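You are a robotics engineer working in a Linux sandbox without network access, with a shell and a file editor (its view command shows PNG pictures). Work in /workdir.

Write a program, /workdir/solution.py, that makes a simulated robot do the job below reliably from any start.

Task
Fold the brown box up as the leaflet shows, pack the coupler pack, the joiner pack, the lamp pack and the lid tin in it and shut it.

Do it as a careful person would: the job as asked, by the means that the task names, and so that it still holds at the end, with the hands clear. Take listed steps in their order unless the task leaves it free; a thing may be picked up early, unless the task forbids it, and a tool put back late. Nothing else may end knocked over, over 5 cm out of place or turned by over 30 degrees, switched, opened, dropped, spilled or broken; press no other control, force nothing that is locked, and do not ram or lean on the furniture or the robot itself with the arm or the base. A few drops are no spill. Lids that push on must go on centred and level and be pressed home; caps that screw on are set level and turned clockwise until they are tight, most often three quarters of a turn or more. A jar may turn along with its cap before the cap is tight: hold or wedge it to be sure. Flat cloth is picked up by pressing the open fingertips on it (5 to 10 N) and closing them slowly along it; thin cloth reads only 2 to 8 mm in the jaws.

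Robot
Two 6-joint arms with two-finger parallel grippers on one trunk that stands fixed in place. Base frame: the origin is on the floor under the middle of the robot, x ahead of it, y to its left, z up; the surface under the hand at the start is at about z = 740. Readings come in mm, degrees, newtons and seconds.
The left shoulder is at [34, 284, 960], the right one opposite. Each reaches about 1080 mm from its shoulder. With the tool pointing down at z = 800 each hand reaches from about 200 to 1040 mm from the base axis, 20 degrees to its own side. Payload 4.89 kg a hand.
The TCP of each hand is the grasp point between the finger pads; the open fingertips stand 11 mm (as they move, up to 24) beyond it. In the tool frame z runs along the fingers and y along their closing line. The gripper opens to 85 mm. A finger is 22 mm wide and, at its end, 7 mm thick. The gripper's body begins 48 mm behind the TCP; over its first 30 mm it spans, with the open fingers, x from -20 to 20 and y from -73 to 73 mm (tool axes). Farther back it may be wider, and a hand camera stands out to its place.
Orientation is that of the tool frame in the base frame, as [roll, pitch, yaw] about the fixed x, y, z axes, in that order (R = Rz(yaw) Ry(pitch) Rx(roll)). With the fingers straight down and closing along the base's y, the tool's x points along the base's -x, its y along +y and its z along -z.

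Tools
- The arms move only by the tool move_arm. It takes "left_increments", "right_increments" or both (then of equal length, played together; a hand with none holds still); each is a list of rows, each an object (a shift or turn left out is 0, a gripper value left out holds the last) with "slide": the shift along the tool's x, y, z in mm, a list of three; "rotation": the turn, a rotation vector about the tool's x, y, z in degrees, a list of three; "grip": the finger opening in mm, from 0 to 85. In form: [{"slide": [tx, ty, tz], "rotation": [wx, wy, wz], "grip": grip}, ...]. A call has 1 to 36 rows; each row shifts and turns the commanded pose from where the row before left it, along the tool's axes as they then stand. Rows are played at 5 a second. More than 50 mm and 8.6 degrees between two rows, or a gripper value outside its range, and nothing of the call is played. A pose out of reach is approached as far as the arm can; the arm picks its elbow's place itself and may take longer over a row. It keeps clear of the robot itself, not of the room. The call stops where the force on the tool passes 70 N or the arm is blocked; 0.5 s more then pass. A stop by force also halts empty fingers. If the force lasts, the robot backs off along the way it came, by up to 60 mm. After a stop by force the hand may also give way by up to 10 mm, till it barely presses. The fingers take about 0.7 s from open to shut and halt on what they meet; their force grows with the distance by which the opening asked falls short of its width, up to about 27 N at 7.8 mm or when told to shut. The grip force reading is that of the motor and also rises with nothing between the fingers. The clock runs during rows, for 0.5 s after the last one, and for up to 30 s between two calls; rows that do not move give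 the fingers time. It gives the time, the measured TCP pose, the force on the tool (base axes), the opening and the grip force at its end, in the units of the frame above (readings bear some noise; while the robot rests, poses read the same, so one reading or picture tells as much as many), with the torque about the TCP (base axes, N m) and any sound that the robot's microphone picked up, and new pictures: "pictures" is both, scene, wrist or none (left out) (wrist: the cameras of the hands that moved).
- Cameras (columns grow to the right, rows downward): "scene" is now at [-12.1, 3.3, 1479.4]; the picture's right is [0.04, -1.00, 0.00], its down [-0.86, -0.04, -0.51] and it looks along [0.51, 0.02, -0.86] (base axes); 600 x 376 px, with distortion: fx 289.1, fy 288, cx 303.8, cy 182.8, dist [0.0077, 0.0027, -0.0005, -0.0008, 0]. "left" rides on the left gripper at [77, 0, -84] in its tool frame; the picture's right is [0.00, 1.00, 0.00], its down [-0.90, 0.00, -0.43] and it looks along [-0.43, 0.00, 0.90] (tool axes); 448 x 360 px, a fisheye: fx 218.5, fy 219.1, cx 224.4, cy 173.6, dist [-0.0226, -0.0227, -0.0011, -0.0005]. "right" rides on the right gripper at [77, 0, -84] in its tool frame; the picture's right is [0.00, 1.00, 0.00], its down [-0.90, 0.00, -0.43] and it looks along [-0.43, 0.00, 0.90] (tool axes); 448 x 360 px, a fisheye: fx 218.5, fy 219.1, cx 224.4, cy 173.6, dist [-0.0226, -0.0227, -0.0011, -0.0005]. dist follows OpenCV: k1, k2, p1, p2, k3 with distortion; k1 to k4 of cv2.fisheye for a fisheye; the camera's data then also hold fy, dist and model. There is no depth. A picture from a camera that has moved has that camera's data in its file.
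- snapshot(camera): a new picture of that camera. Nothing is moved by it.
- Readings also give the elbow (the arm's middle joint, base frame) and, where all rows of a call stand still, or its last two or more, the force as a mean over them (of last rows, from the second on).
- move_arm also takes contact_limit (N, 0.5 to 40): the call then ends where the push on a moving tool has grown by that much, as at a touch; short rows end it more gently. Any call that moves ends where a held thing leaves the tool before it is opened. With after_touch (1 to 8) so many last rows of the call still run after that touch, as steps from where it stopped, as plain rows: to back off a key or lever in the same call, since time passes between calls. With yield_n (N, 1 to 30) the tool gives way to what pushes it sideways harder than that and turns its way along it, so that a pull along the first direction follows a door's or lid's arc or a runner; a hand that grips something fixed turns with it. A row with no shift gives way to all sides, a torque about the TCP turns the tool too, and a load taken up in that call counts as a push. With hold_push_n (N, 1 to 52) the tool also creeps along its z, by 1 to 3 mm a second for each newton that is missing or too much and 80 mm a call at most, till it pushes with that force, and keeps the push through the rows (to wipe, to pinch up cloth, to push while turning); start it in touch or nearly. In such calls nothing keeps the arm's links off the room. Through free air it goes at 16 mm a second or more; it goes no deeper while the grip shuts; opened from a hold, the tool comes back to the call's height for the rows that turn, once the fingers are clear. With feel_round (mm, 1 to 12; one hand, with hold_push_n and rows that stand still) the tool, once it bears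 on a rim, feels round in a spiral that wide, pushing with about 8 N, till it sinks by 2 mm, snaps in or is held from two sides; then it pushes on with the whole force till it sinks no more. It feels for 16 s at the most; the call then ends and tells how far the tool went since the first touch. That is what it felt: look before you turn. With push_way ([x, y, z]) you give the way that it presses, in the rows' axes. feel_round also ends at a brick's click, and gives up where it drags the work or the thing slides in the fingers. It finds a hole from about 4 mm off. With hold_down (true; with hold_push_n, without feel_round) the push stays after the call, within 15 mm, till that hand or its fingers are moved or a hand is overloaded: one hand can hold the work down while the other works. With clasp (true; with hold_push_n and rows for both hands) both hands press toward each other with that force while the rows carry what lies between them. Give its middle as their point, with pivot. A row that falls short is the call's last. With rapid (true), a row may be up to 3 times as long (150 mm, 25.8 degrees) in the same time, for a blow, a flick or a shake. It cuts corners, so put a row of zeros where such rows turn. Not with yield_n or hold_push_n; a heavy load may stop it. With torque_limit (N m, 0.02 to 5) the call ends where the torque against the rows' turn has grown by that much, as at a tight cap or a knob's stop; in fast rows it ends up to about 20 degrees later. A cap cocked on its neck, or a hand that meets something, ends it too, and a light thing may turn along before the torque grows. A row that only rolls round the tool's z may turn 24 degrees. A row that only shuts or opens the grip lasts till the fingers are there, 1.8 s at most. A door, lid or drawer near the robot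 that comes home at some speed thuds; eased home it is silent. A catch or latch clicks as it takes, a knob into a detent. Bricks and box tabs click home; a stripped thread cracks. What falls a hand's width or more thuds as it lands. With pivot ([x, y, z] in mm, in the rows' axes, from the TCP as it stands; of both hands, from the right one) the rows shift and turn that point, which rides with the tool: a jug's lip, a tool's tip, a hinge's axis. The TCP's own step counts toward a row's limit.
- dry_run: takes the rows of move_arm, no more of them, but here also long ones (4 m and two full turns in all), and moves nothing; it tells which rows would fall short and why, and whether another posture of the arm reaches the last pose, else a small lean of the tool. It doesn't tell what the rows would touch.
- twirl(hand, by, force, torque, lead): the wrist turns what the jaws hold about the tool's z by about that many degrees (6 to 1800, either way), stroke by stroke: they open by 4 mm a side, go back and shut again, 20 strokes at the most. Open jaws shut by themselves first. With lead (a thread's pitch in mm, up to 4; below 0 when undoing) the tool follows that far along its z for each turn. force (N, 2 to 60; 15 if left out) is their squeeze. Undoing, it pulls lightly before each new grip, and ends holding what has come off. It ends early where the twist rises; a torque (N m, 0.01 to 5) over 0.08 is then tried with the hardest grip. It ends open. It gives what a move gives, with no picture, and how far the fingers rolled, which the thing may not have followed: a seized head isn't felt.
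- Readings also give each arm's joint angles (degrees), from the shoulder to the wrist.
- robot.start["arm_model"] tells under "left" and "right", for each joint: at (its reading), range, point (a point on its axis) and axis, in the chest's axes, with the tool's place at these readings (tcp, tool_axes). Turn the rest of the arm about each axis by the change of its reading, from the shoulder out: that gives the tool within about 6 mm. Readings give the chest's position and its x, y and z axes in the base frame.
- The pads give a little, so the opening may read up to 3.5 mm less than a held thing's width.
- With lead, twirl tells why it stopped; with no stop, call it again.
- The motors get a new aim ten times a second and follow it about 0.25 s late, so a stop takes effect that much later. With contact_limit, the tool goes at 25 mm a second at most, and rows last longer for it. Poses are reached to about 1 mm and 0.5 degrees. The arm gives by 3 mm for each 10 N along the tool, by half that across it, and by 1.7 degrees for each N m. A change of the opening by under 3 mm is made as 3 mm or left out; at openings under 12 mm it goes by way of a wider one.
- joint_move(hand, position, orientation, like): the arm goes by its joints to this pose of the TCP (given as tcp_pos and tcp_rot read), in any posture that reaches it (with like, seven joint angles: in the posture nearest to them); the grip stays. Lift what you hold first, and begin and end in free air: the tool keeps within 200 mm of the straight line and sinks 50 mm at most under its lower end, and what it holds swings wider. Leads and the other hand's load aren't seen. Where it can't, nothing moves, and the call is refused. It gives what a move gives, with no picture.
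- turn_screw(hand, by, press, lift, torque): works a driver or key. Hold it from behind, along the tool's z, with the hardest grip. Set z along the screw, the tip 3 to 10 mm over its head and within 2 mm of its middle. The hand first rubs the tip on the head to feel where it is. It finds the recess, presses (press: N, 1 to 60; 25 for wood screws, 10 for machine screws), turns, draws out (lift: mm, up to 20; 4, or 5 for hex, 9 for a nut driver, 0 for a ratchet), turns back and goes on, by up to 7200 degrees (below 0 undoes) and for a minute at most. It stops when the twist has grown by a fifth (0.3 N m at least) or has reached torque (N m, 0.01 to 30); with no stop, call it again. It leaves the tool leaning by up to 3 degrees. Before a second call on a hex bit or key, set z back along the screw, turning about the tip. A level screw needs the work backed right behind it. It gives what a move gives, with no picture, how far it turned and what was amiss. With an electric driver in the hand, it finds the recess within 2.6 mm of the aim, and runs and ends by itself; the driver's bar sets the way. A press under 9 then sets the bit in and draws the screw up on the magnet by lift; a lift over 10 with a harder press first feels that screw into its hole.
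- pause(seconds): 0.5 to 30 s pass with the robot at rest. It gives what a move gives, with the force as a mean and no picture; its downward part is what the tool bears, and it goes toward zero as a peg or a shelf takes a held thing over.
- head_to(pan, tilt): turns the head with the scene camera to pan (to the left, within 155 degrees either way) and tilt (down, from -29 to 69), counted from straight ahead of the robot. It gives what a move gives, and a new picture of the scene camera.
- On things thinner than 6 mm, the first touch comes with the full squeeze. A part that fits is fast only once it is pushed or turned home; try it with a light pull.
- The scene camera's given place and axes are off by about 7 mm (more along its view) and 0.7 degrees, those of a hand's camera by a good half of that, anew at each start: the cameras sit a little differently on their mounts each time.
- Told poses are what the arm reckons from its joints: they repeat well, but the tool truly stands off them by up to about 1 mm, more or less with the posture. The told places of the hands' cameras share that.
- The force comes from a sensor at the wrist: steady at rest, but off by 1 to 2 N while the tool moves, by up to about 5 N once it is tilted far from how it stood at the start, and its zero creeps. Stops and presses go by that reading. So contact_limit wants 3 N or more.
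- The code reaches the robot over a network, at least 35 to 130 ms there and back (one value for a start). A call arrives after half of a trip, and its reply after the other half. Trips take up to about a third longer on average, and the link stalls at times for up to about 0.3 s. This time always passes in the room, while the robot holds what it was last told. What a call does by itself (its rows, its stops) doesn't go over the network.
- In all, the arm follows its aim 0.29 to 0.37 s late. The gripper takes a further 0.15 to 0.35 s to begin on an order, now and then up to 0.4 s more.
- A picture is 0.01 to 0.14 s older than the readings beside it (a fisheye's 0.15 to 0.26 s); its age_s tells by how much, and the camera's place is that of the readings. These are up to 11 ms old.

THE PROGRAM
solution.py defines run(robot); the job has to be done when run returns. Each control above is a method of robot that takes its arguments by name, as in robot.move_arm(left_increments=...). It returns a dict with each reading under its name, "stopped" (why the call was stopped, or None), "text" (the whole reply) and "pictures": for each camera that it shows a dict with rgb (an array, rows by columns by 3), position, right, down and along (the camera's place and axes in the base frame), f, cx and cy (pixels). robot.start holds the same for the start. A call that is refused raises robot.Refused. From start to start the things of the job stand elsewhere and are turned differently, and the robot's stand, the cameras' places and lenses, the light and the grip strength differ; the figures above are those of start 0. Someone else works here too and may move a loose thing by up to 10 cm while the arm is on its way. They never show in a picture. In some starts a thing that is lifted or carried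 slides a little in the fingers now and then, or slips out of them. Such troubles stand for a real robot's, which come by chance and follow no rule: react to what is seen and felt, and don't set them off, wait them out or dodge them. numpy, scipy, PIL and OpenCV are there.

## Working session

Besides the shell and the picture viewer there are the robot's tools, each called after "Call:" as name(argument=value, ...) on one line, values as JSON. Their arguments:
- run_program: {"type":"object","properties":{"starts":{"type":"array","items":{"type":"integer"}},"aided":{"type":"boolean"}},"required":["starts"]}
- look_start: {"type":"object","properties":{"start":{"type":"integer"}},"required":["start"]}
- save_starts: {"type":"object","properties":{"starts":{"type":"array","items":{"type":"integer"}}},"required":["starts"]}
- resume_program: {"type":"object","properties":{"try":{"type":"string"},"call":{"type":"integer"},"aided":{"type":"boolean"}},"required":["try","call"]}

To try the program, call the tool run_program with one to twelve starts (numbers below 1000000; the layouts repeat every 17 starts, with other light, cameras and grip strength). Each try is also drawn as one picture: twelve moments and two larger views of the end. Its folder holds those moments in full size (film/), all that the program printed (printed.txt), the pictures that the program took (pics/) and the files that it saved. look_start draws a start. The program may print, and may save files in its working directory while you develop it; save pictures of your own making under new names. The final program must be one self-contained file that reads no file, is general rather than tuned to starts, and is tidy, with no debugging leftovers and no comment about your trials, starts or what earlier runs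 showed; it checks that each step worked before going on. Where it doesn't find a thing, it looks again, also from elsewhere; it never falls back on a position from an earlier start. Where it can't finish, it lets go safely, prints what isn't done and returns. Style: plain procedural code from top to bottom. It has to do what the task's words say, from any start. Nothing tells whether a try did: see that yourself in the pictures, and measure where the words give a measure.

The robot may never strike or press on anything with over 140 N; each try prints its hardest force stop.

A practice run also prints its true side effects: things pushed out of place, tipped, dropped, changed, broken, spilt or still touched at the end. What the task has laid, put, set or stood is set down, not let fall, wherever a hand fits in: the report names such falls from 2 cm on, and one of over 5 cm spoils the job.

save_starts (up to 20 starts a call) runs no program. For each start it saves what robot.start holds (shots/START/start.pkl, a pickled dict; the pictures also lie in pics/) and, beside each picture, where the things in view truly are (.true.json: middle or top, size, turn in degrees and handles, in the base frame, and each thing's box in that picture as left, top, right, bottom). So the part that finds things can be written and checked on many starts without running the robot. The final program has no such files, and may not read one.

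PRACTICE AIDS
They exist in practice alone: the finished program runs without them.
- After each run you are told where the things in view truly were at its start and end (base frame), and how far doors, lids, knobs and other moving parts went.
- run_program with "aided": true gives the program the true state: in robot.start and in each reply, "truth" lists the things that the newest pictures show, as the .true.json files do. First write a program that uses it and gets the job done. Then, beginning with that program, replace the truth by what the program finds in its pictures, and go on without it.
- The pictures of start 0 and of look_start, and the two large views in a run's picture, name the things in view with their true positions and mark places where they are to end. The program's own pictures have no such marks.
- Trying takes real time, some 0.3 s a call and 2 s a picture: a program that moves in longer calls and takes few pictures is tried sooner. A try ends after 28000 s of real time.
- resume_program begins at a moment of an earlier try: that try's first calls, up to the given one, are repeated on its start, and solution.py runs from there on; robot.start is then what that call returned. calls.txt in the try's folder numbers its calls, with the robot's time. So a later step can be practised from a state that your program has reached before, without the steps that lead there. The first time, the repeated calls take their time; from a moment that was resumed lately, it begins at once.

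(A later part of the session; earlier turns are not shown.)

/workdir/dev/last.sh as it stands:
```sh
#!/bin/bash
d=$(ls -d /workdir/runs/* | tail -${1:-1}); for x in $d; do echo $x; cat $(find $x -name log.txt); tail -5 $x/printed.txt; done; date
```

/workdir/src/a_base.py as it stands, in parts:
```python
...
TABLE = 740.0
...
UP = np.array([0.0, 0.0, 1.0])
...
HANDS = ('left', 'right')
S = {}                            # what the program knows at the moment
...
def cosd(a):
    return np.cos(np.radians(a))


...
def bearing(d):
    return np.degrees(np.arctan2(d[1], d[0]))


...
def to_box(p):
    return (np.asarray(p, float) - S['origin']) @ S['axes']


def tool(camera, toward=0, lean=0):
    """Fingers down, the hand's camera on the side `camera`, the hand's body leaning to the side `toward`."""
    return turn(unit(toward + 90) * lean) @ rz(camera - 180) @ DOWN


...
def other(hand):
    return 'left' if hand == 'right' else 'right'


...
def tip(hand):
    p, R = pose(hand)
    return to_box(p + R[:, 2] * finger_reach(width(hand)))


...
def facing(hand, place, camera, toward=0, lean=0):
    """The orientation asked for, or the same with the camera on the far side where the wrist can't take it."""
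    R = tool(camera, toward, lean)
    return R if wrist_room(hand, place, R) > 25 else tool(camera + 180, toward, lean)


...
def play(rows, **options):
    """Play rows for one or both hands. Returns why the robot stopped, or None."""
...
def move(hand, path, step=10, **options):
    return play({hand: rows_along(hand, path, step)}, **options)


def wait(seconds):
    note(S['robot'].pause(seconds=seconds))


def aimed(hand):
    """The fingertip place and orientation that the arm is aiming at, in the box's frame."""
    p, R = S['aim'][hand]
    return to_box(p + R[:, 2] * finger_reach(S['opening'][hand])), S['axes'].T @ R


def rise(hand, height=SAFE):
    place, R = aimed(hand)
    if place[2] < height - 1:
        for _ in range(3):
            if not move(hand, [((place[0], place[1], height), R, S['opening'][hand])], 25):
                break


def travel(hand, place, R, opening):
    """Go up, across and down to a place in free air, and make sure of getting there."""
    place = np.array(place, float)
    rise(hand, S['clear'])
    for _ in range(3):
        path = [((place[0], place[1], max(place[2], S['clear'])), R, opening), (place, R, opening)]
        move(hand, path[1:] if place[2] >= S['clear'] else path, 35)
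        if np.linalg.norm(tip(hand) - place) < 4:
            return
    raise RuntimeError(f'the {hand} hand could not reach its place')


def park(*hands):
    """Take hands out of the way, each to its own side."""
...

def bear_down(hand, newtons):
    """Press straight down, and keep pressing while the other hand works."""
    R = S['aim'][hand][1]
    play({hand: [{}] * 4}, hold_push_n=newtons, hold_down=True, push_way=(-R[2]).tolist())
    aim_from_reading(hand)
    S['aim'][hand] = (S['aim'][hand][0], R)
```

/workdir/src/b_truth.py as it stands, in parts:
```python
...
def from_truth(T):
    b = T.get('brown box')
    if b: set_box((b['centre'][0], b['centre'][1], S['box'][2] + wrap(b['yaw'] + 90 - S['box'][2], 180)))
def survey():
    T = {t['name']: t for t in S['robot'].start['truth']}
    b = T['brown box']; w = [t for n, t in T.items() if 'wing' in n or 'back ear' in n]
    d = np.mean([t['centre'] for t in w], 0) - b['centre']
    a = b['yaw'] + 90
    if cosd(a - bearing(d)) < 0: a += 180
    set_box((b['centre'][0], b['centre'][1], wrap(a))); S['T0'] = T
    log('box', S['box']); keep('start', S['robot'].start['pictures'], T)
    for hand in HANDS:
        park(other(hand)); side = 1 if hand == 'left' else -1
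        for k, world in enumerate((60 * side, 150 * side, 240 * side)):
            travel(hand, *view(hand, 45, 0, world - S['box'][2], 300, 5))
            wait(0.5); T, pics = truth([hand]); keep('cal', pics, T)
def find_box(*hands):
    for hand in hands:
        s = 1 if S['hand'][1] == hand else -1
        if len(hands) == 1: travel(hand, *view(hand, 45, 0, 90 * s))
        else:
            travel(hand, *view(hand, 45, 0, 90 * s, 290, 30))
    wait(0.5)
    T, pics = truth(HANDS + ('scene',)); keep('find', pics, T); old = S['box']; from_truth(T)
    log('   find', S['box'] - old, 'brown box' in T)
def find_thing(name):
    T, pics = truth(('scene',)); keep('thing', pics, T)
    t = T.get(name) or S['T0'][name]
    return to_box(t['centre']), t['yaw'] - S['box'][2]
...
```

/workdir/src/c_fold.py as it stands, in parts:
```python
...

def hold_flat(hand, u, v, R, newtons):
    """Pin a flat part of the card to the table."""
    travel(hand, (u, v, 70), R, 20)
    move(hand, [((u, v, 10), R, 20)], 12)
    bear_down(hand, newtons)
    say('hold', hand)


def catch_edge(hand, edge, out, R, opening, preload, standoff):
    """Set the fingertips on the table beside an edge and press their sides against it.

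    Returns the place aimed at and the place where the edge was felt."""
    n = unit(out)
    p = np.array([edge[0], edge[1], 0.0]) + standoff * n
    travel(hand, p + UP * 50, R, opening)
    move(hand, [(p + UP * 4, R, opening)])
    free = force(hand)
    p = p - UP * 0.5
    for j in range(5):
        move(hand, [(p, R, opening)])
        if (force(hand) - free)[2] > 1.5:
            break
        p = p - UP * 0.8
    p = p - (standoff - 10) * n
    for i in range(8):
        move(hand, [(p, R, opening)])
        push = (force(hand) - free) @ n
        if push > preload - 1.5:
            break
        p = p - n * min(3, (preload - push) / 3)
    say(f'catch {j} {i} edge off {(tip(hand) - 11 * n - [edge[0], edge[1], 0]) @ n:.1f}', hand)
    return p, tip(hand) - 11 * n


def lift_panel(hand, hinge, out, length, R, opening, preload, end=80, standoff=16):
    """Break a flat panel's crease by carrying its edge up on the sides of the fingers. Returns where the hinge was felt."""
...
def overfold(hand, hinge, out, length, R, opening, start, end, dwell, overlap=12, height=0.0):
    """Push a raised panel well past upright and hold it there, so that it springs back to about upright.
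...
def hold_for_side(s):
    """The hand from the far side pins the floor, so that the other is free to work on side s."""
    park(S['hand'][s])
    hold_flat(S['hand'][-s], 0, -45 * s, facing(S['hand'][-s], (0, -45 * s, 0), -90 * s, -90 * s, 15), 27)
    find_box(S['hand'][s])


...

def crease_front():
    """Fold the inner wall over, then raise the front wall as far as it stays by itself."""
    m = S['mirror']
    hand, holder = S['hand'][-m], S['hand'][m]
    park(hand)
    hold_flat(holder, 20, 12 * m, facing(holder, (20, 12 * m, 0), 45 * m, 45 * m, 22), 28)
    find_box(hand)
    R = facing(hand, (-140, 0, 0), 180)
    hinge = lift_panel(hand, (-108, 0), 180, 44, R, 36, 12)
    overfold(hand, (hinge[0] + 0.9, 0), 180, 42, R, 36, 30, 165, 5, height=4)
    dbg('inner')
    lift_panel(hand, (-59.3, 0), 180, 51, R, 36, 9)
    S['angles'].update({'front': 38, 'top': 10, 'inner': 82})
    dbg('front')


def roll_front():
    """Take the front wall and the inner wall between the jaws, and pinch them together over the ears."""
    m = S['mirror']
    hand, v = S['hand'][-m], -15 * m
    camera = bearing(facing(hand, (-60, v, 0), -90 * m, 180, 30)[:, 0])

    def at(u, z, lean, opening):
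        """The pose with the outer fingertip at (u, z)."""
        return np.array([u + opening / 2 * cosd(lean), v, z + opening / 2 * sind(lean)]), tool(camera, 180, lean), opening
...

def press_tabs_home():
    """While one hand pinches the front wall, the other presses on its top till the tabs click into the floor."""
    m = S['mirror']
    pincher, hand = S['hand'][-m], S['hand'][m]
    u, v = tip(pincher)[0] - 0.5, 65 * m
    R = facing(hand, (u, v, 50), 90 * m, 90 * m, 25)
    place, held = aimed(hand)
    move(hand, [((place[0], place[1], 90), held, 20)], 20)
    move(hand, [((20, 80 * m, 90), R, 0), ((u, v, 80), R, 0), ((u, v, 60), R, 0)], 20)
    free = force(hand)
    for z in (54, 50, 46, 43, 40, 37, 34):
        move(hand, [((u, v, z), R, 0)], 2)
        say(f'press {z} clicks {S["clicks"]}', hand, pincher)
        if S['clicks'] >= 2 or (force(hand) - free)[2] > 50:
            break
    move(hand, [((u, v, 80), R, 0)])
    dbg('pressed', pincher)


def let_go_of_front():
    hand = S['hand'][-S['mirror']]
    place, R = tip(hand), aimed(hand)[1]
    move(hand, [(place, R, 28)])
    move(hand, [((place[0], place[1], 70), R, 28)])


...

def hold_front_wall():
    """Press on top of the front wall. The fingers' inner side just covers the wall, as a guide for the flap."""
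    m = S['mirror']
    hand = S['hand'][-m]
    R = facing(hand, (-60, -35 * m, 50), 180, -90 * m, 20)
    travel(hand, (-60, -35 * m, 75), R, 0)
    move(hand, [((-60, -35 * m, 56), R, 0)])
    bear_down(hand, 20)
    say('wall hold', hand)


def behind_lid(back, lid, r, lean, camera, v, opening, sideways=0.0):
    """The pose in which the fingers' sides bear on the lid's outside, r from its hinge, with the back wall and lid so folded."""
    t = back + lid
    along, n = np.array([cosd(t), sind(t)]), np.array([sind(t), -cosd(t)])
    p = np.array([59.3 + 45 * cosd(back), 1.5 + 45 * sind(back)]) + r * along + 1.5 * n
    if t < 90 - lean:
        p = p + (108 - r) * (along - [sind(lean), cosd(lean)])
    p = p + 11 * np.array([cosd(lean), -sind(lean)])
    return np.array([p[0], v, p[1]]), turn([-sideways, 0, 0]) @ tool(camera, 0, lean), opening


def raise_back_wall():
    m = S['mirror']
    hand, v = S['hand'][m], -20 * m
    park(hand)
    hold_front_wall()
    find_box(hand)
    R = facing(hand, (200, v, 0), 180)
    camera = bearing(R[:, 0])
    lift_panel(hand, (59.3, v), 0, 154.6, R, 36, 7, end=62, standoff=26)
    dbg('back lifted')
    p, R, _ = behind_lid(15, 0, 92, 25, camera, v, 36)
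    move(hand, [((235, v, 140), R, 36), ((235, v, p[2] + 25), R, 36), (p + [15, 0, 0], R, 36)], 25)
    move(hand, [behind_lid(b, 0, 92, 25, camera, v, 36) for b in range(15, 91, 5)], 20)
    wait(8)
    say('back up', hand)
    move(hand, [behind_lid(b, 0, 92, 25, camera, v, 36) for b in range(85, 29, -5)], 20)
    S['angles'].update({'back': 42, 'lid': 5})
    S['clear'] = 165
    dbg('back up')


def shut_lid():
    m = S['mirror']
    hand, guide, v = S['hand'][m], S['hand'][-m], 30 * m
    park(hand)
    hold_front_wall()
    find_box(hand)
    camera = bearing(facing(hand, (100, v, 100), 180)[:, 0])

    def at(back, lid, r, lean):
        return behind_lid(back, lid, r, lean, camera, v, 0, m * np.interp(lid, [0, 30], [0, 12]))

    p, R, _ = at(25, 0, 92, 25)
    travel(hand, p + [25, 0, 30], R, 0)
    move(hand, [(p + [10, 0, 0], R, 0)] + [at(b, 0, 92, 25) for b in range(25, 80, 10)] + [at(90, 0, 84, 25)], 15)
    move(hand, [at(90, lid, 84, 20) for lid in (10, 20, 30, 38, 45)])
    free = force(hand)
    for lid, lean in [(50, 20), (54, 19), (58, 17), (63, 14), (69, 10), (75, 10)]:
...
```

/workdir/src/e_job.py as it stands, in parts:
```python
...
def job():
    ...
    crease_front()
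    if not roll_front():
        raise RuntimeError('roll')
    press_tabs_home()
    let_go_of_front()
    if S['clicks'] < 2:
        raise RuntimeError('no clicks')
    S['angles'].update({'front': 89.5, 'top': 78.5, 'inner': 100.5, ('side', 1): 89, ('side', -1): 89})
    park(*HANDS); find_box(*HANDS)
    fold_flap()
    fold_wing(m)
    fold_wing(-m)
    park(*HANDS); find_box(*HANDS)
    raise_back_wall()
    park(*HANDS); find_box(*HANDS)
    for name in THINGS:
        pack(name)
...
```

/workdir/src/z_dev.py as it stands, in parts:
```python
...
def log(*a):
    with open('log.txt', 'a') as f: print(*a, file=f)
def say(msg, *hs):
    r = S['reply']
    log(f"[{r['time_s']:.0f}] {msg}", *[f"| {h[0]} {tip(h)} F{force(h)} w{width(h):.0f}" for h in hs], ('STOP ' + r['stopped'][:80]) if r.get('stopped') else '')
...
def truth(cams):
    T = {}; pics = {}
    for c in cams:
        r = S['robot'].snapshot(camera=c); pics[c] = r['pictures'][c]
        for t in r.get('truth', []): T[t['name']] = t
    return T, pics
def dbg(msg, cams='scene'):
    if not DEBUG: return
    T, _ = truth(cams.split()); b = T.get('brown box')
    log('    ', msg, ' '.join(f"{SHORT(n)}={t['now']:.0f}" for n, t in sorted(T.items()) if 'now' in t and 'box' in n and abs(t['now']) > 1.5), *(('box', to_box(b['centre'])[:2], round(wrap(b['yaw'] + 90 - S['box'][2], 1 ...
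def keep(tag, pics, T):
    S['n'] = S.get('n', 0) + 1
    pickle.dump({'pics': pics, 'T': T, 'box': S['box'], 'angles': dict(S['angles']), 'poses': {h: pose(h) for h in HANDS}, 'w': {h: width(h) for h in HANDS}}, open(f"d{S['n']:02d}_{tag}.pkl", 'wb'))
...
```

Call:
resume_program(try="043_start2", call=160, aided=true)

```text
start 2: the program ran to its end; ended at 305 s after 22 calls; force stops 0; side effects: none; picture: runs/046_start2/film.png
truly, at the start (base frame, mm): brown box middle [372.0, 27.0, 741.0], turned -70.0 degrees; coupler pack middle [302.0, 203.0, 749.0], turned -159.0 degrees; brown box inside top [374.0, 27.0, 743.0], turned -70.0 degrees; joiner pack middle [432.0, 297.0, 749.0], turned 121.0 degrees; lamp pack middle [457.0, -174.0, 749.0], turned -81.0 degrees; lid tin middle [259.0, -192.0, 749.0], turned 74.0 degrees; brown box right back ear middle [487.0, -53.0, 741.0], turned to 0.0 degrees (shut 90.0, open 0.0); brown box right lid wing middle [558.0, -17.0, 741.0], turned to 0.0 degrees (shut 90.0, open 0.0); brown box right side middle [410.0, -81.0, 741.0], turned to 0.0 degrees (shut 90.0, open 0.0); box leaflet middle [809.0, 41.0, 873.0], turned -82.0 degrees; brown box left lid wing middle [489.0, 178.0, 741.0], turned to 0.0 degrees (shut 90.0, open 0.0); brown box right front ear middle [331.0, -109.0, 741.0], turned to -0.0 degrees (shut 90.0, open 0.0); brown box lid middle [521.0, 80.0, 741.0], turned to -0.0 degrees (shut 90.0, open 0.0); brown box back wall middle [449.0, 54.0, 741.0], turned to -0.0 degrees (shut 90.0, open 0.0); brown box lid flap middle [589.0, 104.0, 741.0], turned to 0.0 degrees (shut 90.0, open 0.0); brown box left back ear middle [410.0, 161.0, 741.0], turned to 0.0 degrees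 (shut 90.0, open 0.0)
truly, at the end (base frame, mm): brown box middle [372.0, 25.0, 742.0], turned -71.0 degrees; coupler pack middle [302.0, 203.0, 749.0], turned -159.0 degrees; brown box inside top [374.0, 26.0, 743.0], turned -71.0 degrees; lamp pack middle [457.0, -174.0, 749.0], turned -81.0 degrees; lid tin middle [259.0, -192.0, 749.0], turned 74.0 degrees; brown box wall top middle [319.0, 6.0, 787.0], turned to 79.4 degrees (shut 90.0, open 0.0); brown box inner wall middle [323.0, 8.0, 766.0], turned to 99.6 degrees (shut 90.0, open 0.0); brown box front wall middle [316.0, 5.0, 764.0], turned to 89.5 degrees (shut 90.0, open 0.0); brown box right front ear middle [340.0, -53.0, 765.0], turned to 89.6 degrees (shut 90.0, open 0.0); brown box left front ear middle [298.0, 66.0, 765.0], turned to 89.6 degrees (shut 90.0, open 0.0); brown box left side middle [342.0, 112.0, 764.0], turned to 88.8 degrees (shut 90.0, open 0.0); brown box right side middle [402.0, -62.0, 764.0], turned to 88.8 degrees (shut 90.0, open 0.0); brown box right back ear middle [448.0, -19.0, 764.0], turned to 87.1 degrees (shut 90.0, open 0.0); brown box left back ear middle [403.0, 106.0, 764.0], turned to 88.3 degrees (shut 90.0, open 0.0); brown box back wall middle [449.0, 52.0, 742.0], turned to -0.0 degrees (shut 90.0, open 0.0); brown box lid middle [521.0, 77.0, 742.0], turned to -0.0 degrees (shut 90.0, open 0.0)
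truly, parts that move: brown box right back ear turns from 90 (shut) to 0 (open) degrees: 0 at the start, 0 to 87.1 on the way, 87.1 at the end; brown box right lid wing turns from 90 (shut) to 0 (open) degrees: 0 at the start, 0 to 0 on the way, 0 at the end; brown box right side turns from 90 (shut) to 0 (open) degrees: 0 at the start, 0 to 88.8 on the way, 88.8 at the end; brown box left lid wing turns from 90 (shut) to 0 (open) degrees: 0 at the start, 0 to 0 on the way, 0 at the end; brown box right front ear turns from 90 (shut) to 0 (open) degrees: -0 at the start, -0 to 90 on the way, 89.6 at the end; brown box lid turns from 90 (shut) to 0 (open) degrees: -0 at the start, -0 to -0 on the way, -0 at the end; brown box back wall turns from 90 (shut) to 0 (open) degrees: -0 at the start, -0.2 to 0.2 on the way, -0 at the end; brown box lid flap turns from 90 (shut) to 0 (open) degrees: 0 at the start, 0 to 0 on the way, 0 at the end
```

```bash
cd /workdir && dev/last.sh | cut -c1-150 | sed 's/LBE.*RS=..//'
```

```text
/workdir/runs/046_start2
[290] holder off | r [-59.  -13.6  20.8] F[ 4.6 -0.5 15.8] w9 
      FW=91 IW=120  WT=59 box [-3.2  0.1] 0.0
[295] press 54 clicks 0 | l [-59.7  64.8  55.1] F[ 0.2 -1.2  2.4] w0 | r [-59.8 -13.5  20.4] F[ 2.5 -0.1 16.7] w9 
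      FW=91 IW=120  WT=60 box [-3.2  0.1] 0.0
[296] press 46 clicks 0 | l [-59.4  64.9  54.4] F[-1.2  1.8 23.1] w0 | r [-59.8 -13.5  20.3] F[ 4.9  0.  12. ] w9 
      FW=90 IW=119  WT=60 box [-4.1  0.4] -1.0
[297] press 43 clicks 0 | l [-59.3  64.8  54.2] F[-1.6  4.6 32.5] w0 | r [-59.9 -13.6  20.2] F[ 4.2 -1.3 13. ] w9 
      FW=90 IW=119  WT=61 box [-4.1  0.4] -1.0
[299] grip 6 clicks 0 | l [-58.9  64.5  53.9] F[-0.6  4.6 31.7] w0 | r [-60.2 -13.8  20. ] F[ 1.9 -1.  -1. ] w9 
      FW=90 IW=114  WT=65 box [-4.4 -0.5] -1.0
[301] grip 9 clicks 2 | l [-58.3  64.5  52.5] F[ 1.8  3.8 28.1] w0 | r [-60.  -13.6  20.1] F[-0.2 -0.2  0.2] w10 
      FW=90 IW=100  WT=81 box [-4.4 -0.5] -1.0
[302] grip 12 clicks 2 | l [-58.3  64.5  52.5] F[ 2.1  3.4 27.6] w0 | r [-60.2 -13.6  20.2] F[0.  0.3 0.2] w12 
      FW=90 IW=100  WT=81 box [-4.4 -0.5] -1.0
[304] grip 15 clicks 2 | l [-58.3  64.4  52.5] F[ 1.7  3.3 27.8] w0 | r [-60.4 -13.5  20.3] F[-0.3  0.2  0.2] w16 
      FW=90 IW=100  WT=81 box [-4.4 -0.5] -1.0
     pressed FW=90 IW=100  WT=79 box [-4.4 -0.5] -1.0
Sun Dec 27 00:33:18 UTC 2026
```

```bash
cd /workdir && python3 - <<'EOF'
import re
s = open('src/c_fold.py').read()
a = s.index('def crease_front'); b = s.index('def roll_front')
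s = s[:a] + '''def crease_front():
    """Fold the inner wall over, then raise the front wall as far as it stays by itself.

    The edge is carried on too tight an arc: that keeps the narrow wall top on the table, and the outer crease gives."""
    m = S['mirror']
    hand, holder = S['hand'][-m], S['hand'][m]
    park(hand)
    hold_flat(holder, 20, 12 * m, facing(holder, (20, 12 * m, 0), 45 * m, 45 * m, 22), 42)
    find_box(hand)
    R = facing(hand, (-140, 0, 0), 180)
    hinge = lift_panel(hand, (-115, 0), 180, 37, R, 36, 13)
    dbg('inner lifted', hand)
    overfold(hand, (hinge[0] + 5, 0), 180, 41, R, 36, 25, 165, 5, height=4)
    dbg('inner')
    lift_panel(hand, (-59.3, 0), 180, 51, R, 36, 9)
    S['angles'].update({'front': 38, 'top': 10, 'inner': 82})
    find_box(hand)
    dbg('front')


''' + s[b:]
a = s.index('def press_tabs_home'); b = s.index('def let_go_of_front')
s = s[:a] + '''def press_tabs_home():
    """One hand presses on top of the front wall while the other eases its pinch, till the tabs click into the floor."""
    m = S['mirror']
    pincher, hand = S['hand'][-m], S['hand'][m]
    place, held = aimed(hand)
    move(hand, [((place[0], place[1], 90), held, 20)], 20)
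    u, v = tip(pincher)[0] - 0.5, 65 * m
    R = facing(hand, (u, v, 50), 90 * m, 90 * m, 25)
    move(hand, [((20, 80 * m, 90), R, 0), ((u, v, 80), R, 0), ((u, v, 60), R, 0)], 20)
    S['clicks'] = 0
    for z in (41, 36, 33):
        move(hand, [((u, v, z), R, 0)], 4)
        say(f'press {z} clicks {S["clicks"]}', hand, pincher)
        for opening in (6, 9, 12, 0):
            if S['clicks'] < 2:
                grip(pincher, opening)
                say(f'grip {opening} clicks {S["clicks"]}', hand, pincher)
        if S['clicks'] >= 2:
            break
    move(hand, [((u, v, 80), R, 0)])
    dbg('pressed', pincher)


''' + s[b:]
open('src/c_fold.py', 'w').write(s)
s = open('src/a_base.py').read()
s = s.replace('''def wait(seconds):''', '''def grip(hand, opening):
    S['opening'][hand] = opening
    return play({hand: [{'grip': opening}, {}]})


def wait(seconds):''')
open('src/a_base.py', 'w').write(s)
EOF
dev/build.sh a_base.py b_truth.py c_fold.py d_pack.py e_job.py z_dev.py
```

```text
(no output)
```

Call:
run_program(starts=[0,1,4], aided=true)

```text
start 0: the program ran to its end; ended at 339 s after 197 calls; force stops 0; side effects: spares box lid is still touched; picture: runs/047_start0/film.png
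truly, at the start (base frame, mm): brown box middle [433.0, -70.0, 741.0], turned -86.0 degrees; coupler pack middle [382.0, 185.0, 749.0], turned -80.0 degrees; brown box inside top [435.0, -70.0, 743.0], turned -86.0 degrees; joiner pack middle [504.0, 131.0, 749.0], turned 135.0 degrees; lamp pack middle [571.0, -254.0, 749.0], turned -46.0 degrees; lid tin middle [400.0, -284.0, 749.0], turned 128.0 degrees; folded red t-shirt middle [390.0, -487.0, 771.0], turned 1.0 degrees; brown box left back ear middle [506.0, 49.0, 741.0], turned to 0.0 degrees (shut 90.0, open 0.0); folded red t-shirt middle [397.0, -477.0, 750.0], turned -1.0 degrees; brown box left lid wing middle [587.0, 44.0, 741.0], turned to 0.0 degrees (shut 90.0, open 0.0); brown box left side middle [426.0, 44.0, 741.0], turned to 0.0 degrees (shut 90.0, open 0.0); brown box right back ear middle [522.0, -178.0, 741.0], turned to 0.0 degrees (shut 90.0, open 0.0); brown box right side middle [441.0, -184.0, 741.0], turned to 0.0 degrees (shut 90.0, open 0.0); brown box right lid wing middle [601.0, -162.0, 741.0], turned to 0.0 degrees (shut 90.0, open 0.0); brown box left front ear middle [341.0, 38.0, 741.0], turned to -0.0 degrees (shut 90.0, open 0.0); brown box right front ear middle [357.0, -189.0, 741.0], turned to -0.0 degrees (shut 90.0, open 0.0)
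truly, at the end (base frame, mm): brown box middle [439.0, -70.0, 742.0], turned -86.0 degrees; coupler pack middle [382.0, 185.0, 749.0], turned -80.0 degrees; brown box inside top [441.0, -70.0, 743.0], turned -86.0 degrees; joiner pack middle [504.0, 131.0, 749.0], turned 135.0 degrees; lamp pack middle [571.0, -254.0, 749.0], turned -46.0 degrees; lid tin middle [400.0, -284.0, 749.0], turned 128.0 degrees; brown box back wall middle [521.0, -64.0, 741.0], turned to -0.2 degrees (shut 90.0, open 0.0); brown box lid middle [597.0, -59.0, 741.0], turned to 0.2 degrees (shut 90.0, open 0.0); brown box right back ear middle [500.0, -133.0, 764.0], turned to 88.7 degrees (shut 90.0, open 0.0); brown box left back ear middle [491.0, 0.0, 764.0], turned to 87.5 degrees (shut 90.0, open 0.0); brown box right lid wing middle [607.0, -162.0, 742.0], turned to 0.5 degrees (shut 90.0, open 0.0); brown box left lid wing middle [592.0, 44.0, 742.0], turned to 0.5 degrees (shut 90.0, open 0.0); brown box lid flap middle [669.0, -54.0, 742.0], turned to -0.0 degrees (shut 90.0, open 0.0); brown box right side middle [445.0, -162.0, 764.0], turned to 88.8 degrees (shut 90.0, open 0.0); brown box left side middle [433.0, 22.0, 764.0], turned to 88.8 degrees (shut 90.0, open 0.0); brown box inner wall middle [387.0, -74.0, 766.0], turned to 100.9 degrees (shut 90.0, open 0.0)
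truly, parts that move: brown box left back ear turns from 90 (shut) to 0 (open) degrees: 0 at the start, -3.5 to 154 on the way, 87.5 at the end; brown box left lid wing turns from 90 (shut) to 0 (open) degrees: 0 at the start, 0 to 0.5 on the way, 0.5 at the end; brown box left side turns from 90 (shut) to 0 (open) degrees: 0 at the start, 0 to 136.1 on the way, 88.8 at the end; brown box right back ear turns from 90 (shut) to 0 (open) degrees: 0 at the start, -3.4 to 156.2 on the way, 88.7 at the end; brown box right side turns from 90 (shut) to 0 (open) degrees: 0 at the start, 0 to 136.1 on the way, 88.8 at the end; brown box right lid wing turns from 90 (shut) to 0 (open) degrees: 0 at the start, 0 to 0.5 on the way, 0.5 at the end; brown box left front ear turns from 90 (shut) to 0 (open) degrees: -0 at the start, -3.5 to 153.5 on the way, 89.6 at the end; brown box right front ear turns from 90 (shut) to 0 (open) degrees: -0 at the start, -3.4 to 156 on the way, 89.6 at the end
Not done: the right hand could not reach its place

start 1: the program ran to its end; ended at 366 s after 205 calls; force stops 0; side effects: spares box lid is still touched; picture: runs/047_start1/film.png
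truly, at the start (base frame, mm): brown box middle [463.0, -20.0, 741.0], turned 118.0 degrees; coupler pack middle [286.0, 218.0, 749.0], turned 138.0 degrees; brown box inside top [462.0, -20.0, 743.0], turned 118.0 degrees; joiner pack middle [288.0, 105.0, 749.0], turned -80.0 degrees; lamp pack middle [556.0, -216.0, 749.0], turned -88.0 degrees; lid tin middle [251.0, -219.0, 749.0], turned -34.0 degrees; box leaflet middle [784.0, 63.0, 873.0], turned -92.0 degrees; brown box inner wall middle [580.0, 44.0, 741.0], turned to 0.0 degrees (shut 90.0, open 0.0); brown box right front ear middle [483.0, 121.0, 741.0], turned to -0.0 degrees (shut 90.0, open 0.0); red t-shirt middle [734.0, -550.0, 743.0], its own corners (two of the hem, then the upper outer ends) [[474.0, -368.0, 742.0], [474.0, -732.0, 745.0], [861.0, -824.0, 745.0], [861.0, -276.0, 743.0]], the middle of its top edge [958.0, -550.0, 742.0], 100% lying open; brown box wall top middle [558.0, 32.0, 741.0], turned to -0.0 degrees (shut 90.0, open 0.0); brown box front wall middle [535.0, 19.0, 741.0], turned to -0.0 degrees (shut 90.0, open 0.0); brown box right side middle [409.0, 81.0, 741.0], turned to 0.0 degrees (shut 90.0, open 0.0); brown box left front ear middle [592.0, -80.0, 741.0], turned to -0.0 degrees (shut 90.0, open 0.0); folded red t-shirt middle [340.0, -437.0, 771.0], turned 1.0 degrees; folded red t-shirt middle [347.0, -428.0, 750.0], turned -1.0 degrees
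truly, at the end (base frame, mm): brown box middle [470.0, -19.0, 742.0], turned 118.0 degrees; coupler pack middle [286.0, 218.0, 749.0], turned 138.0 degrees; brown box inside top [468.0, -20.0, 743.0], turned 118.0 degrees; joiner pack middle [288.0, 105.0, 749.0], turned -80.0 degrees; lamp pack middle [556.0, -216.0, 749.0], turned -88.0 degrees; lid tin middle [251.0, -219.0, 749.0], turned -34.0 degrees; brown box back wall middle [398.0, -57.0, 741.0], turned to -0.1 degrees (shut 90.0, open 0.0); brown box lid middle [330.0, -93.0, 741.0], turned to 0.2 degrees (shut 90.0, open 0.0); brown box left back ear middle [451.0, -104.0, 764.0], turned to 88.1 degrees (shut 90.0, open 0.0); brown box right back ear middle [389.0, 13.0, 764.0], turned to 87.8 degrees (shut 90.0, open 0.0); brown box left lid wing middle [376.0, -186.0, 742.0], turned to 0.4 degrees (shut 90.0, open 0.0); brown box right lid wing middle [279.0, -3.0, 742.0], turned to 0.4 degrees (shut 90.0, open 0.0); brown box lid flap middle [266.0, -127.0, 742.0], turned to -0.0 degrees (shut 90.0, open 0.0); brown box left side middle [513.0, -100.0, 764.0], turned to 88.9 degrees (shut 90.0, open 0.0); brown box right side middle [427.0, 62.0, 764.0], turned to 88.9 degrees (shut 90.0, open 0.0); brown box inner wall middle [516.0, 6.0, 765.0], turned to 97.5 degrees (shut 90.0, open 0.0)
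truly, parts that move: brown box inner wall turns from 90 (shut) to 0 (open) degrees: 0 at the start, 0 to 145.5 on the way, 97.5 at the end; brown box right front ear turns from 90 (shut) to 0 (open) degrees: -0 at the start, -2.2 to 154.4 on the way, 89.6 at the end; brown box wall top turns from 90 (shut) to 0 (open) degrees: -0 at the start, -0 to 84.1 on the way, 81.6 at the end; brown box front wall turns from 90 (shut) to 0 (open) degrees: -0 at the start, -0.1 to 90.6 on the way, 89.4 at the end; brown box right side turns from 90 (shut) to 0 (open) degrees: 0 at the start, 0 to 135.4 on the way, 88.9 at the end; brown box left front ear turns from 90 (shut) to 0 (open) degrees: -0 at the start, -3 to 155.3 on the way, 89.6 at the end; brown box left lid wing turns from 90 (shut) to 0 (open) degrees: 0 at the start, 0 to 0.4 on the way, 0.4 at the end; brown box left back ear turns from 90 (shut) to 0 (open) degrees: 0 at the start, -3 to 153.5 on the way, 88.1 at the end
  return _methods._mean(a, axis=axis, dtype=dtype,
  ret = ret.dtype.type(ret / rcount)
Not done: the right hand could not reach its place

start 4: the program ran to its end; ended at 359 s after 197 calls; force stops 0; side effects: spares box lid is still touched; picture: runs/047_start4/film.png
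truly, at the start (base frame, mm): brown box middle [634.0, -9.0, 741.0], turned -41.0 degrees; coupler pack middle [361.0, 76.0, 749.0], turned 122.0 degrees; brown box inside top [635.0, -8.0, 743.0], turned -41.0 degrees; joiner pack middle [458.0, 99.0, 749.0], turned -108.0 degrees; lamp pack middle [857.0, -75.0, 749.0], turned -135.0 degrees; lid tin middle [729.0, -230.0, 749.0], turned -30.0 degrees; brown box right front ear middle [666.0, -147.0, 741.0], turned to -0.0 degrees (shut 90.0, open 0.0); brown box left lid wing middle [660.0, 181.0, 741.0], turned to 0.0 degrees (shut 90.0, open 0.0); brown box inner wall middle [548.0, -110.0, 741.0], turned to -0.0 degrees (shut 90.0, open 0.0); brown box left back ear middle [600.0, 127.0, 741.0], turned to 0.0 degrees (shut 90.0, open 0.0); brown box wall top middle [564.0, -91.0, 741.0], turned to -0.0 degrees (shut 90.0, open 0.0); brown box front wall middle [581.0, -71.0, 741.0], turned to -0.0 degrees (shut 90.0, open 0.0); brown box right side middle [721.0, -83.0, 741.0], turned to 0.0 degrees (shut 90.0, open 0.0); brown box left side middle [547.0, 65.0, 741.0], turned to 0.0 degrees (shut 90.0, open 0.0); brown box lid middle [737.0, 111.0, 741.0], turned to -0.0 degrees (shut 90.0, open 0.0); brown box lid flap middle [784.0, 166.0, 741.0], turned to 0.0 degrees (shut 90.0, open 0.0)
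truly, at the end (base frame, mm): brown box middle [641.0, -11.0, 742.0], turned -40.0 degrees; coupler pack middle [361.0, 76.0, 749.0], turned 122.0 degrees; brown box inside top [642.0, -10.0, 743.0], turned -40.0 degrees; joiner pack middle [458.0, 99.0, 749.0], turned -108.0 degrees; lamp pack middle [857.0, -75.0, 749.0], turned -135.0 degrees; lid tin middle [729.0, -230.0, 749.0], turned -30.0 degrees; brown box back wall middle [693.0, 51.0, 741.0], turned to -0.2 degrees (shut 90.0, open 0.0); brown box lid middle [743.0, 110.0, 741.0], turned to 0.2 degrees (shut 90.0, open 0.0); brown box left back ear middle [626.0, 75.0, 764.0], turned to 88.9 degrees (shut 90.0, open 0.0); brown box right back ear middle [728.0, -10.0, 764.0], turned to 87.5 degrees (shut 90.0, open 0.0); brown box left lid wing middle [665.0, 179.0, 742.0], turned to 0.4 degrees (shut 90.0, open 0.0); brown box right lid wing middle [824.0, 46.0, 742.0], turned to 0.4 degrees (shut 90.0, open 0.0); brown box lid flap middle [789.0, 165.0, 742.0], turned to -0.0 degrees (shut 90.0, open 0.0); brown box left side middle [570.0, 48.0, 764.0], turned to 88.8 degrees (shut 90.0, open 0.0); brown box right side middle [711.0, -70.0, 764.0], turned to 88.8 degrees (shut 90.0, open 0.0); brown box inner wall middle [607.0, -51.0, 766.0], turned to 100.8 degrees (shut 90.0, open 0.0)
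truly, parts that move: brown box right front ear turns from 90 (shut) to 0 (open) degrees: -0 at the start, -2.7 to 153.9 on the way, 89.6 at the end; brown box left lid wing turns from 90 (shut) to 0 (open) degrees: 0 at the start, 0 to 0.4 on the way, 0.4 at the end; brown box inner wall turns from 90 (shut) to 0 (open) degrees: -0 at the start, -0 to 146.2 on the way, 100.8 at the end; brown box left back ear turns from 90 (shut) to 0 (open) degrees: 0 at the start, -1.5 to 155.7 on the way, 88.9 at the end; brown box wall top turns from 90 (shut) to 0 (open) degrees: -0 at the start, -0 to 80.6 on the way, 78.1 at the end; brown box front wall turns from 90 (shut) to 0 (open) degrees: -0 at the start, -0.3 to 90.6 on the way, 89.5 at the end; brown box right side turns from 90 (shut) to 0 (open) degrees: 0 at the start, 0 to 135.7 on the way, 88.8 at the end; brown box left side turns from 90 (shut) to 0 (open) degrees: 0 at the start, 0 to 135 on the way, 88.8 at the end
Not done: the left hand could not reach its place
```

```bash
cd /workdir && for d in $(ls -d runs/* | tail -3); do echo == $d; sed -n '/inner lifted/,$p' $d/log.txt | grep -v '(-6\|straddle\|scooped' | cut -c1-130 | sed 's/LBE.*RS=..//'; tail -3 $d/printed.txt; done
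```

```text
== runs/047_start0
     inner lifted IW=25  WT=4 box [ 4.  -0.3] 0.0
[252] overfolded 2.9 | l [-94.7  -0.1  15.8] F[-2.6  0.6  2.9] w36 
     inner IW=82  WT=5 box [ 4.  -0.3] 0.0
[262] catch 0 2 edge off -2.2 | l [-119.1   -0.1    0.2] F[-7.5  0.   4.3] w36 
[266] lifted | l [-75.3  -0.3  50.5] F[-2.9 -0.3  3.1] w36 
   find [4. 0. 0.] True
     front FW=38 IW=82  WT=5 box [0. 0.] 0.0
[295] (-59.5, 14.5, 0, 0) | l [-55.2  14.2  19.9] F[ 7.8 -2.2 11. ] w9 
     pinched FW=91 IW=120  WT=59 box [0. 0.] 0.0
[302] press 41 clicks 0 | r [-55.8 -65.3  54.3] F[-8.   0.3 41.9] w0 | l [-56.   14.4  19.8] F[ 3.  -1.2  0.5] w9 
[303] grip 6 clicks 0 | r [-54.9 -65.3  52.6] F[-4.2  0.8 36.5] w0 | l [-56.2  14.5  19.5] F[ 2.2 -1.6  0.2] w10 
[305] grip 9 clicks 2 | r [-54.6 -65.3  52.3] F[-2.8  1.1 35.3] w0 | l [-56.1  14.7  19.8] F[ 0.7 -0.1  0.4] w14 
     pressed FW=90 IW=101  WT=80 box [0. 0.] 0.0
   find [0. 0. 0.] True
[330] hold | l [121.   -0.7   7.2] F[-0.9  3.4 31. ] w21 
   find [0. 0. 0.] True
NOT DONE the right hand could not reach its place
[339] fail | l [121.1  -0.8   7.1] F[-2.   2.2 33.3] w21 | r [ 45.5 -62.1 244.5] F[ 0.4  0.6 -0.4] w36 STOP stopped in row 4 (left
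     fail IW=101  box [0. 0.] 0.0
Not done: the right hand could not reach its place
== runs/047_start1
     inner lifted IW=32  WT=2 box [0. 0.] 0.0
[265] overfolded 2.6 | l [-95.7   0.1  16. ] F[-3.2  0.7  2.7] w36 
     inner IW=85  WT=3 box [0. 0.] 0.0
[277] catch 0 2 edge off 2.2 | l [-123.5    0.     0.3] F[-10.2  -1.7   1.1] w36 
[281] lifted | l [-78.2   0.5  50.7] F[-3.2 -0.   2.3] w36 
   find [1. 0. 0.] True
     front FW=39 IW=85  WT=3 box [0. 0.] 0.0
[313] (-59.5, 14.5, 0, 0) | l [-55.8 -14.3  20.2] F[12.7 -1.9 13.5] w9 
     pinched FW=91 IW=121  WT=59 box [0. 0.] 0.0
[320] press 41 clicks 0 | r [-61.3  65.2  54. ] F[ 4.5 -2.  31.5] w0 | l [-59.4 -13.6  20.1] F[-1.6 -0.6  0.8] w9 
[322] grip 6 clicks 0 | r [-61.7  65.3  53.9] F[ 3.2 -1.4 31.3] w0 | l [-59.2 -13.6  20. ] F[-1.5  2.5  0.2] w9 
[323] grip 9 clicks 0 | r [-61.6  65.7  53.1] F[ 3.  -1.8 29.1] w0 | l [-59.2 -13.7  20.3] F[ 1.1 -0.8  0.2] w12 
[325] grip 12 clicks 0 | r [-61.3  65.7  53.1] F[ 3.6 -1.6 29.2] w0 | l [-59.2 -13.9  20.6] F[ 0.1 -0.2  0.4] w13 
[326] grip 0 clicks 0 | r [-61.2  65.7  53. ] F[ 4.3 -1.4 28.5] w0 | l [-59.4 -14.   20. ] F[-1.9 -2.1  0.3] w10 
[328] press 36 clicks 0 | r [-61.6  65.9  52.8] F[ 5.3 -1.9 40.9] w0 | l [-59.4 -14.   20. ] F[-2.8 -1.   0.4] w10 
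[329] grip 6 clicks 0 | r [-62.   65.9  52.6] F[ 4.5 -2.6 40.1] w0 | l [-59.3 -14.1  19.9] F[-1.5  0.1  0.3] w10 
[331] grip 9 clicks 2 | r [-62.   65.8  51.9] F[ 5.3 -1.7 39.4] w0 | l [-59.2 -13.6  20.6] F[-2.   0.9  2.2] w10 
     pressed FW=90 IW=97  WT=82 box [-4.  1.] 0.0
   find [4. 1. 0.] True
[358] hold | l [120.1   1.2   6.9] F[ 3.6 -2.5 31.1] w21 
   find [0. 0. 0.] True
NOT DONE the right hand could not reach its place
[366] fail | l [120.1   1.1   6.8] F[ 3.2 -2.3 31. ] w21 | r [ 53.4  44.8 198.2] F[0.8 1.1 0. ] w36 STOP stopped in row 1 (left ha
     fail IW=98  box [0. 0.] 0.0
numpy/_core/_methods.py:144: RuntimeWarning: invalid value encountered in scalar divide
  ret = ret.dtype.type(ret / rcount)
Not done: the right hand could not reach its place
== runs/047_start4
     inner lifted IW=33  box [ 2.1 -0.9] 0.0
[264] overfolded 4.1 | r [-94.1  -0.2  17.3] F[-0.1 -0.1  4.5] w36 
     inner IW=85  box [ 1.3 -1.5] 0.0
[275] catch 0 2 edge off 0.0 | r [-121.3   -0.6    0.8] F[-9.6 -0.6  5.5] w36 
[278] lifted | r [-77.4  -0.1  51.1] F[-2.8 -0.4  3.3] w36 
   find [2. 0. 0.] True
     front FW=38 IW=86  box [0. 0.] 0.0
[307] (-59.5, 14.5, 0, 0) | r [-55.  -15.5  22.2] F[10.4  1.9 15.6] w9 
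     pinched FW=91 IW=121  WT=58 box [ 0.6 -0.8] 0.0
[314] press 41 clicks 0 | l [-57.9  65.1  54.2] F[-3.4  2.6 26.7] w0 | r [-56.5 -15.8  22.2] F[ 2.3 -1.2 -0.1] w9 
[315] grip 6 clicks 0 | l [-57.9  65.1  54.1] F[-3.3  2.5 26.5] w0 | r [-56.6 -15.8  22.2] F[ 2.1 -1.5 -0.3] w9 
[318] grip 9 clicks 0 | l [-57.4  65.1  53.5] F[-0.6  3.4 25.6] w0 | r [-56.4 -15.8  22.3] F[ 0.7 -0.6 -0.6] w9 
[319] grip 12 clicks 0 | l [-57.1  64.9  53.2] F[ 0.   2.9 24.8] w0 | r [-56.6 -15.5  22.7] F[0.2 0.3 0.2] w12 
[321] grip 0 clicks 0 | l [-57.5  64.9  53. ] F[-1.2  2.7 24.4] w0 | r [-56.7 -15.4  23. ] F[ 1.  -0.1 -0.5] w10 
[322] press 36 clicks 0 | l [-57.4  64.7  52.7] F[-0.9  3.8 35.8] w0 | r [-56.8 -15.5  23. ] F[ 0.5 -0.6 -0.1] w10 
[324] grip 6 clicks 0 | l [-57.5  64.6  52.6] F[-0.8  4.  35.5] w0 | r [-56.7 -15.5  23. ] F[-1.8 -2.7  1.1] w10 
[325] grip 9 clicks 2 | l [-57.3  64.5  52.3] F[-0.3  3.3 35. ] w0 | r [-56.5 -15.3  22.8] F[-0.6  0.4 -0.8] w10 
     pressed FW=90 IW=101  WT=79 box [-0.8 -0.6] 0.0
   find [ 0. -1.  0.] True
[354] hold | r [120.3  -0.3   7.8] F[-7.8  1.8 30.8] w20 
NOT DONE the left hand could not reach its place
[359] fail | l [ 47.3  58.4 209.5] F[-0.7 -0.4 -0.2] w85 | r [120.3  -0.2   7.8] F[-6.1  0.2 32.8] w20 
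     fail IW=101  box [ 0.6 -0.8] 0.0
Not done: the left hand could not reach its place
```

```bash
cd /workdir && grep -h "STOP" runs/047_start*/log.txt | grep fail | cut -c100-300; ls runs/047_start0/pics | tail -4; python3 - <<'EOF'
from PIL import Image
import glob
ims = []
for s in (0, 1, 4):
    f = sorted(glob.glob(f'/workdir/runs/047_start{s}/pics/*scene*.png'))[-1]
    ims.append(Image.open(f).convert('RGB'))
W = sum(i.width for i in ims); m = Image.new('RGB', (W, ims[0].height)); x = 0
for i in ims: m.paste(i, (x, 0)); x += i.width
m.save('/workdir/v/m.png')
EOF
```

```text
w36 STOP stopped in row 4 (left hand): the arm was blocked (arm near the other arm); the 
 STOP stopped in row 1 (left hand): the arm was blocked (hand on the other arm); the c
225_right.json
225_right.png
226_scene.json
226_scene.png
```

View /workdir/v/m.png

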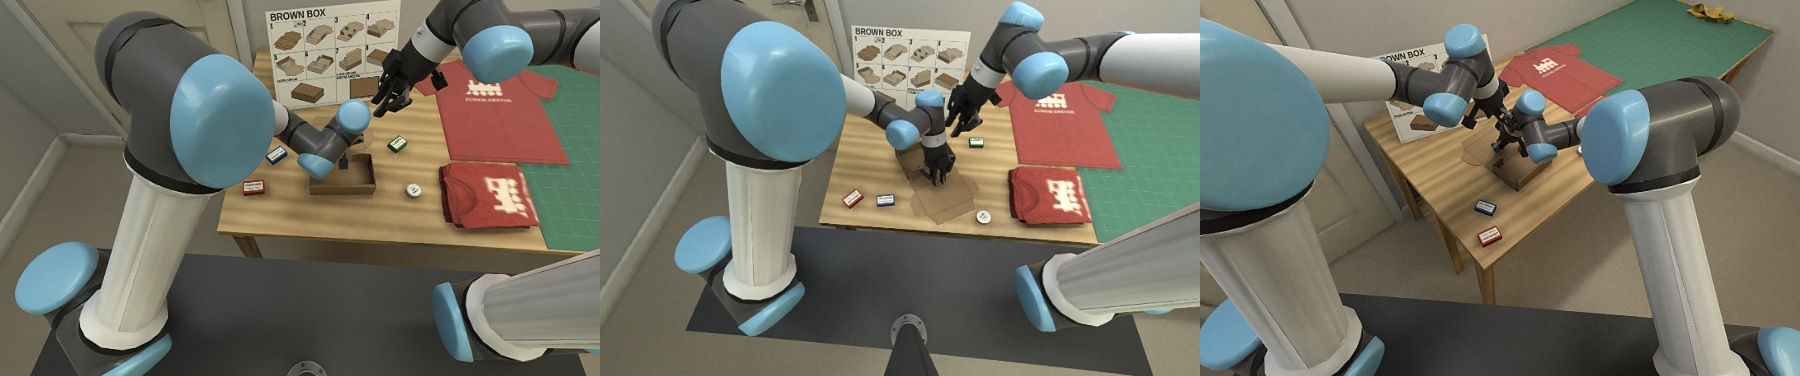

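```bash
cd /workdir && python3 - <<'EOF'
s = open('src/a_base.py').read()
a = s.index('def travel('); b = s.index('def bear_down')
s = s[:a] + '''def detour(hand, place):
    """A waypoint, if one is needed, that takes the hand round the other one on its way to a place."""
    start, (at, R) = aimed(hand)[0][:2], aimed(other(hand))
    body, way = (at - 150 * R[:, 2])[:2], place[:2] - start
    k = (body - start) @ way / max(way @ way, 1.0)
    off = start + k * way - body
    if not 0.1 < k < 0.9 or np.linalg.norm(off) > 210:
        return []
    return [body + off * 220 / max(np.linalg.norm(off), 1.0)]


def travel(hand, place, R, opening):
    """Go up, across and down to a place in free air, and make sure of getting there."""
    place = np.array(place, float)
    height = max(place[2], S['clear'])
    for _ in range(3):
        if np.linalg.norm(aimed(hand)[0][:2] - place[:2]) > 30:
            rise(hand, S['clear'])
            path = [((u, v, height), R, opening) for u, v in detour(hand, place) + [place[:2]]]
            move(hand, path + [(place, R, opening)] * bool(height > place[2]), 35)
        else:
            move(hand, [((place[0], place[1], max(place[2], aimed(hand)[0][2])), R, opening), (place, R, opening)], 25)
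        if np.linalg.norm(tip(hand) - place) < 4:
            return
    raise RuntimeError(f'the {hand} hand could not reach its place')


def park(*hands):
    """Take hands out of the way, each to its own side, with their cameras looking at the box."""
    for hand in hands:
        side = 1 if hand == 'left' else -1
        place = to_box([np.clip(S['box'][0] - 20, 400, 520), S['box'][1] + 270 * side, TABLE + 190])
        out = bearing(place - [40, 0, 0])
        if np.linalg.norm(tip(hand) - place) > 25:
            travel(hand, place, tool(out, out, 30), 85)


''' + s[b:]
open('src/a_base.py', 'w').write(s)

s = open('src/c_fold.py').read()
a = s.index('def hold_flat'); b = s.index('def catch_edge')
s = s[:a] + '''def hover(hand, place, R, opening):
    """Bring the hand over a place on the box and look at the box from there, till it stays where it was seen last."""
    for _ in range(4):
        travel(hand, (place[0], place[1], S['clear']), R, opening)
        if find_box() < 8:
            return
    raise RuntimeError('the box does not stay in one place')


def hold_box(holder, spot, held, newtons, hand, place, R, opening, grip_of_holder=20):
    """Pin the box to the table at a spot with one hand, and bring the other over its place of work."""
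    spot = np.array(spot, float)
    for _ in range(3):
        park(hand)
        hover(holder, spot, held, grip_of_holder)
        travel(holder, spot + UP * 25, held, grip_of_holder)
        move(holder, [(spot + UP * 7, held, grip_of_holder)], 8)
        bear_down(holder, newtons)
        say('hold', holder)
        hover(hand, place, R, opening)
        if np.linalg.norm(tip(holder) - spot - UP * 3) < 8:
            return
    raise RuntimeError('the box could not be held down')


''' + s[b:]
s = s.replace('''    park(S['hand'][s])
    hold_flat(S['hand'][-s], 0, -45 * s, facing(S['hand'][-s], (0, -45 * s, 0), -90 * s, -90 * s, 15), 27)
    find_box(S['hand'][s])
''', '''    hand, holder, spot = S['hand'][s], S['hand'][-s], (0, -45 * s, 3)
    hold_box(holder, spot, facing(holder, spot, -90 * s, -90 * s, 15), 27,
             hand, (0, 152 * s), facing(hand, (0, 130 * s, 0), 90 * s), 50)
''')
s = s.replace('''    park(hand)
    hold_flat(holder, 20, 12 * m, facing(holder, (20, 12 * m, 0), 45 * m, 45 * m, 22), 42)
    find_box(hand)
    R = facing(hand, (-140, 0, 0), 180)
''', '''    spot, R = (20, 12 * m, 3), facing(hand, (-140, 0, 0), 180)
    hold_box(holder, spot, facing(holder, spot, 45 * m, 45 * m, 22), 42, hand, (-168, 0), R, 36)
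''')
s = s.replace('''    find_box(hand)
    dbg('front')''', '''    hover(hand, (-135, 0), R, 74)
    dbg('front')''')
s = s.replace('''    park(hand)
    hold_flat(holder, 120, 0, facing(holder, (120, 0, 0), 180, 180, 25), 32)
    find_box(hand)
    R = facing(hand, (240, 0, 0), 180)
''', '''    spot, R = (120, 0, 3), facing(hand, (240, 0, 0), 180)
    hold_box(holder, spot, facing(holder, spot, 180, 180, 25), 40, hand, (264, 0), R, 36)
''')
s = s.replace('''    park(hand)
    hold_flat(holder, 160, -35 * s, facing(holder, (160, -35 * s, 0), -90 * s, -90 * s, 15), 30)
    find_box(hand)
    R = facing(hand, (172, 120 * s, 0), 90 * s)
''', '''    spot, R = (160, -35 * s, 3), facing(hand, (172, 120 * s, 0), 90 * s)
    hold_box(holder, spot, facing(holder, spot, -90 * s, -90 * s, 15), 32, hand, (172, 139 * s), R, 14)
''')
a = s.index('def hold_front_wall'); b = s.index('def behind_lid')
s = s[:a] + '''def hold_front_wall(hand, place, R, opening):
    """Press on top of the front wall. The fingers' inner side just covers the wall, as a guide for the flap."""
    holder, spot = other(hand), (-60, -35 * S['mirror'], 50)
    hold_box(holder, spot, facing(holder, spot, 180, -90 * S['mirror'], 20), 22, hand, place, R, opening, 0)


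''' + s[b:]
s = s.replace('''    park(hand)
    hold_front_wall()
    find_box(hand)
    R = facing(hand, (200, v, 0), 180)
''', '''    R = facing(hand, (200, v, 0), 180)
    hold_front_wall(hand, (240, v), R, 36)
''')
s = s.replace('''    park(hand)
    hold_front_wall()
    find_box(hand)
    camera = bearing(facing(hand, (100, v, 100), 180)[:, 0])
''', '''    camera = bearing(facing(hand, (100, v, 100), 180)[:, 0])
    hold_front_wall(hand, (200, v), tool(camera, 0, 10), 0)
''')
a = s.index("    S['clicks'] = 0\n    for z in (41"); b = s.index("        for opening in (6, 9")
s = s[:a] + '''    S['clicks'] = 0
    move(hand, [((u, v, 53), R, 0)], 4)
    for newtons in (44, 52, 52):
        bear_down(hand, newtons)
        say(f'press clicks {S["clicks"]}', hand, pincher)
''' + s[b:]
open('src/c_fold.py', 'w').write(s)

s = open('src/b_truth.py').read()
a = s.index('def find_box'); b = s.index('def find_thing')
s = s[:a] + '''def find_box():
    wait(0.5)
    T, pics = truth(HANDS + ('scene',)); keep('find', pics, T); old = S['box']; from_truth(T)
    if np.abs(S['box'] - old).max() > 1.5 or 'brown box' not in T: log('   find', S['box'] - old, 'brown box' in T)
    return np.linalg.norm((S['box'] - old) * [1, 1, 2.5])
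''' + s[b:]
s = s.replace('''    d = np.mean([t['centre'] for t in w], 0) - b['centre']
    a = b['yaw'] + 90
    if cosd(a - bearing(d)) < 0: a += 180
''', '''    a = b['yaw'] + 90
    if w and cosd(a - bearing(np.mean([t['centre'] for t in w], 0) - b['centre'])) < 0: a += 180
''')
open('src/b_truth.py', 'w').write(s)
s = open('src/e_job.py').read()
s = s.replace("park(*HANDS); find_box(*HANDS)", "park(*HANDS); find_box()")
open('src/e_job.py', 'w').write(s)
EOF
dev/build.sh a_base.py b_truth.py c_fold.py d_pack.py e_job.py z_dev.py
```

```text
(no output)
```

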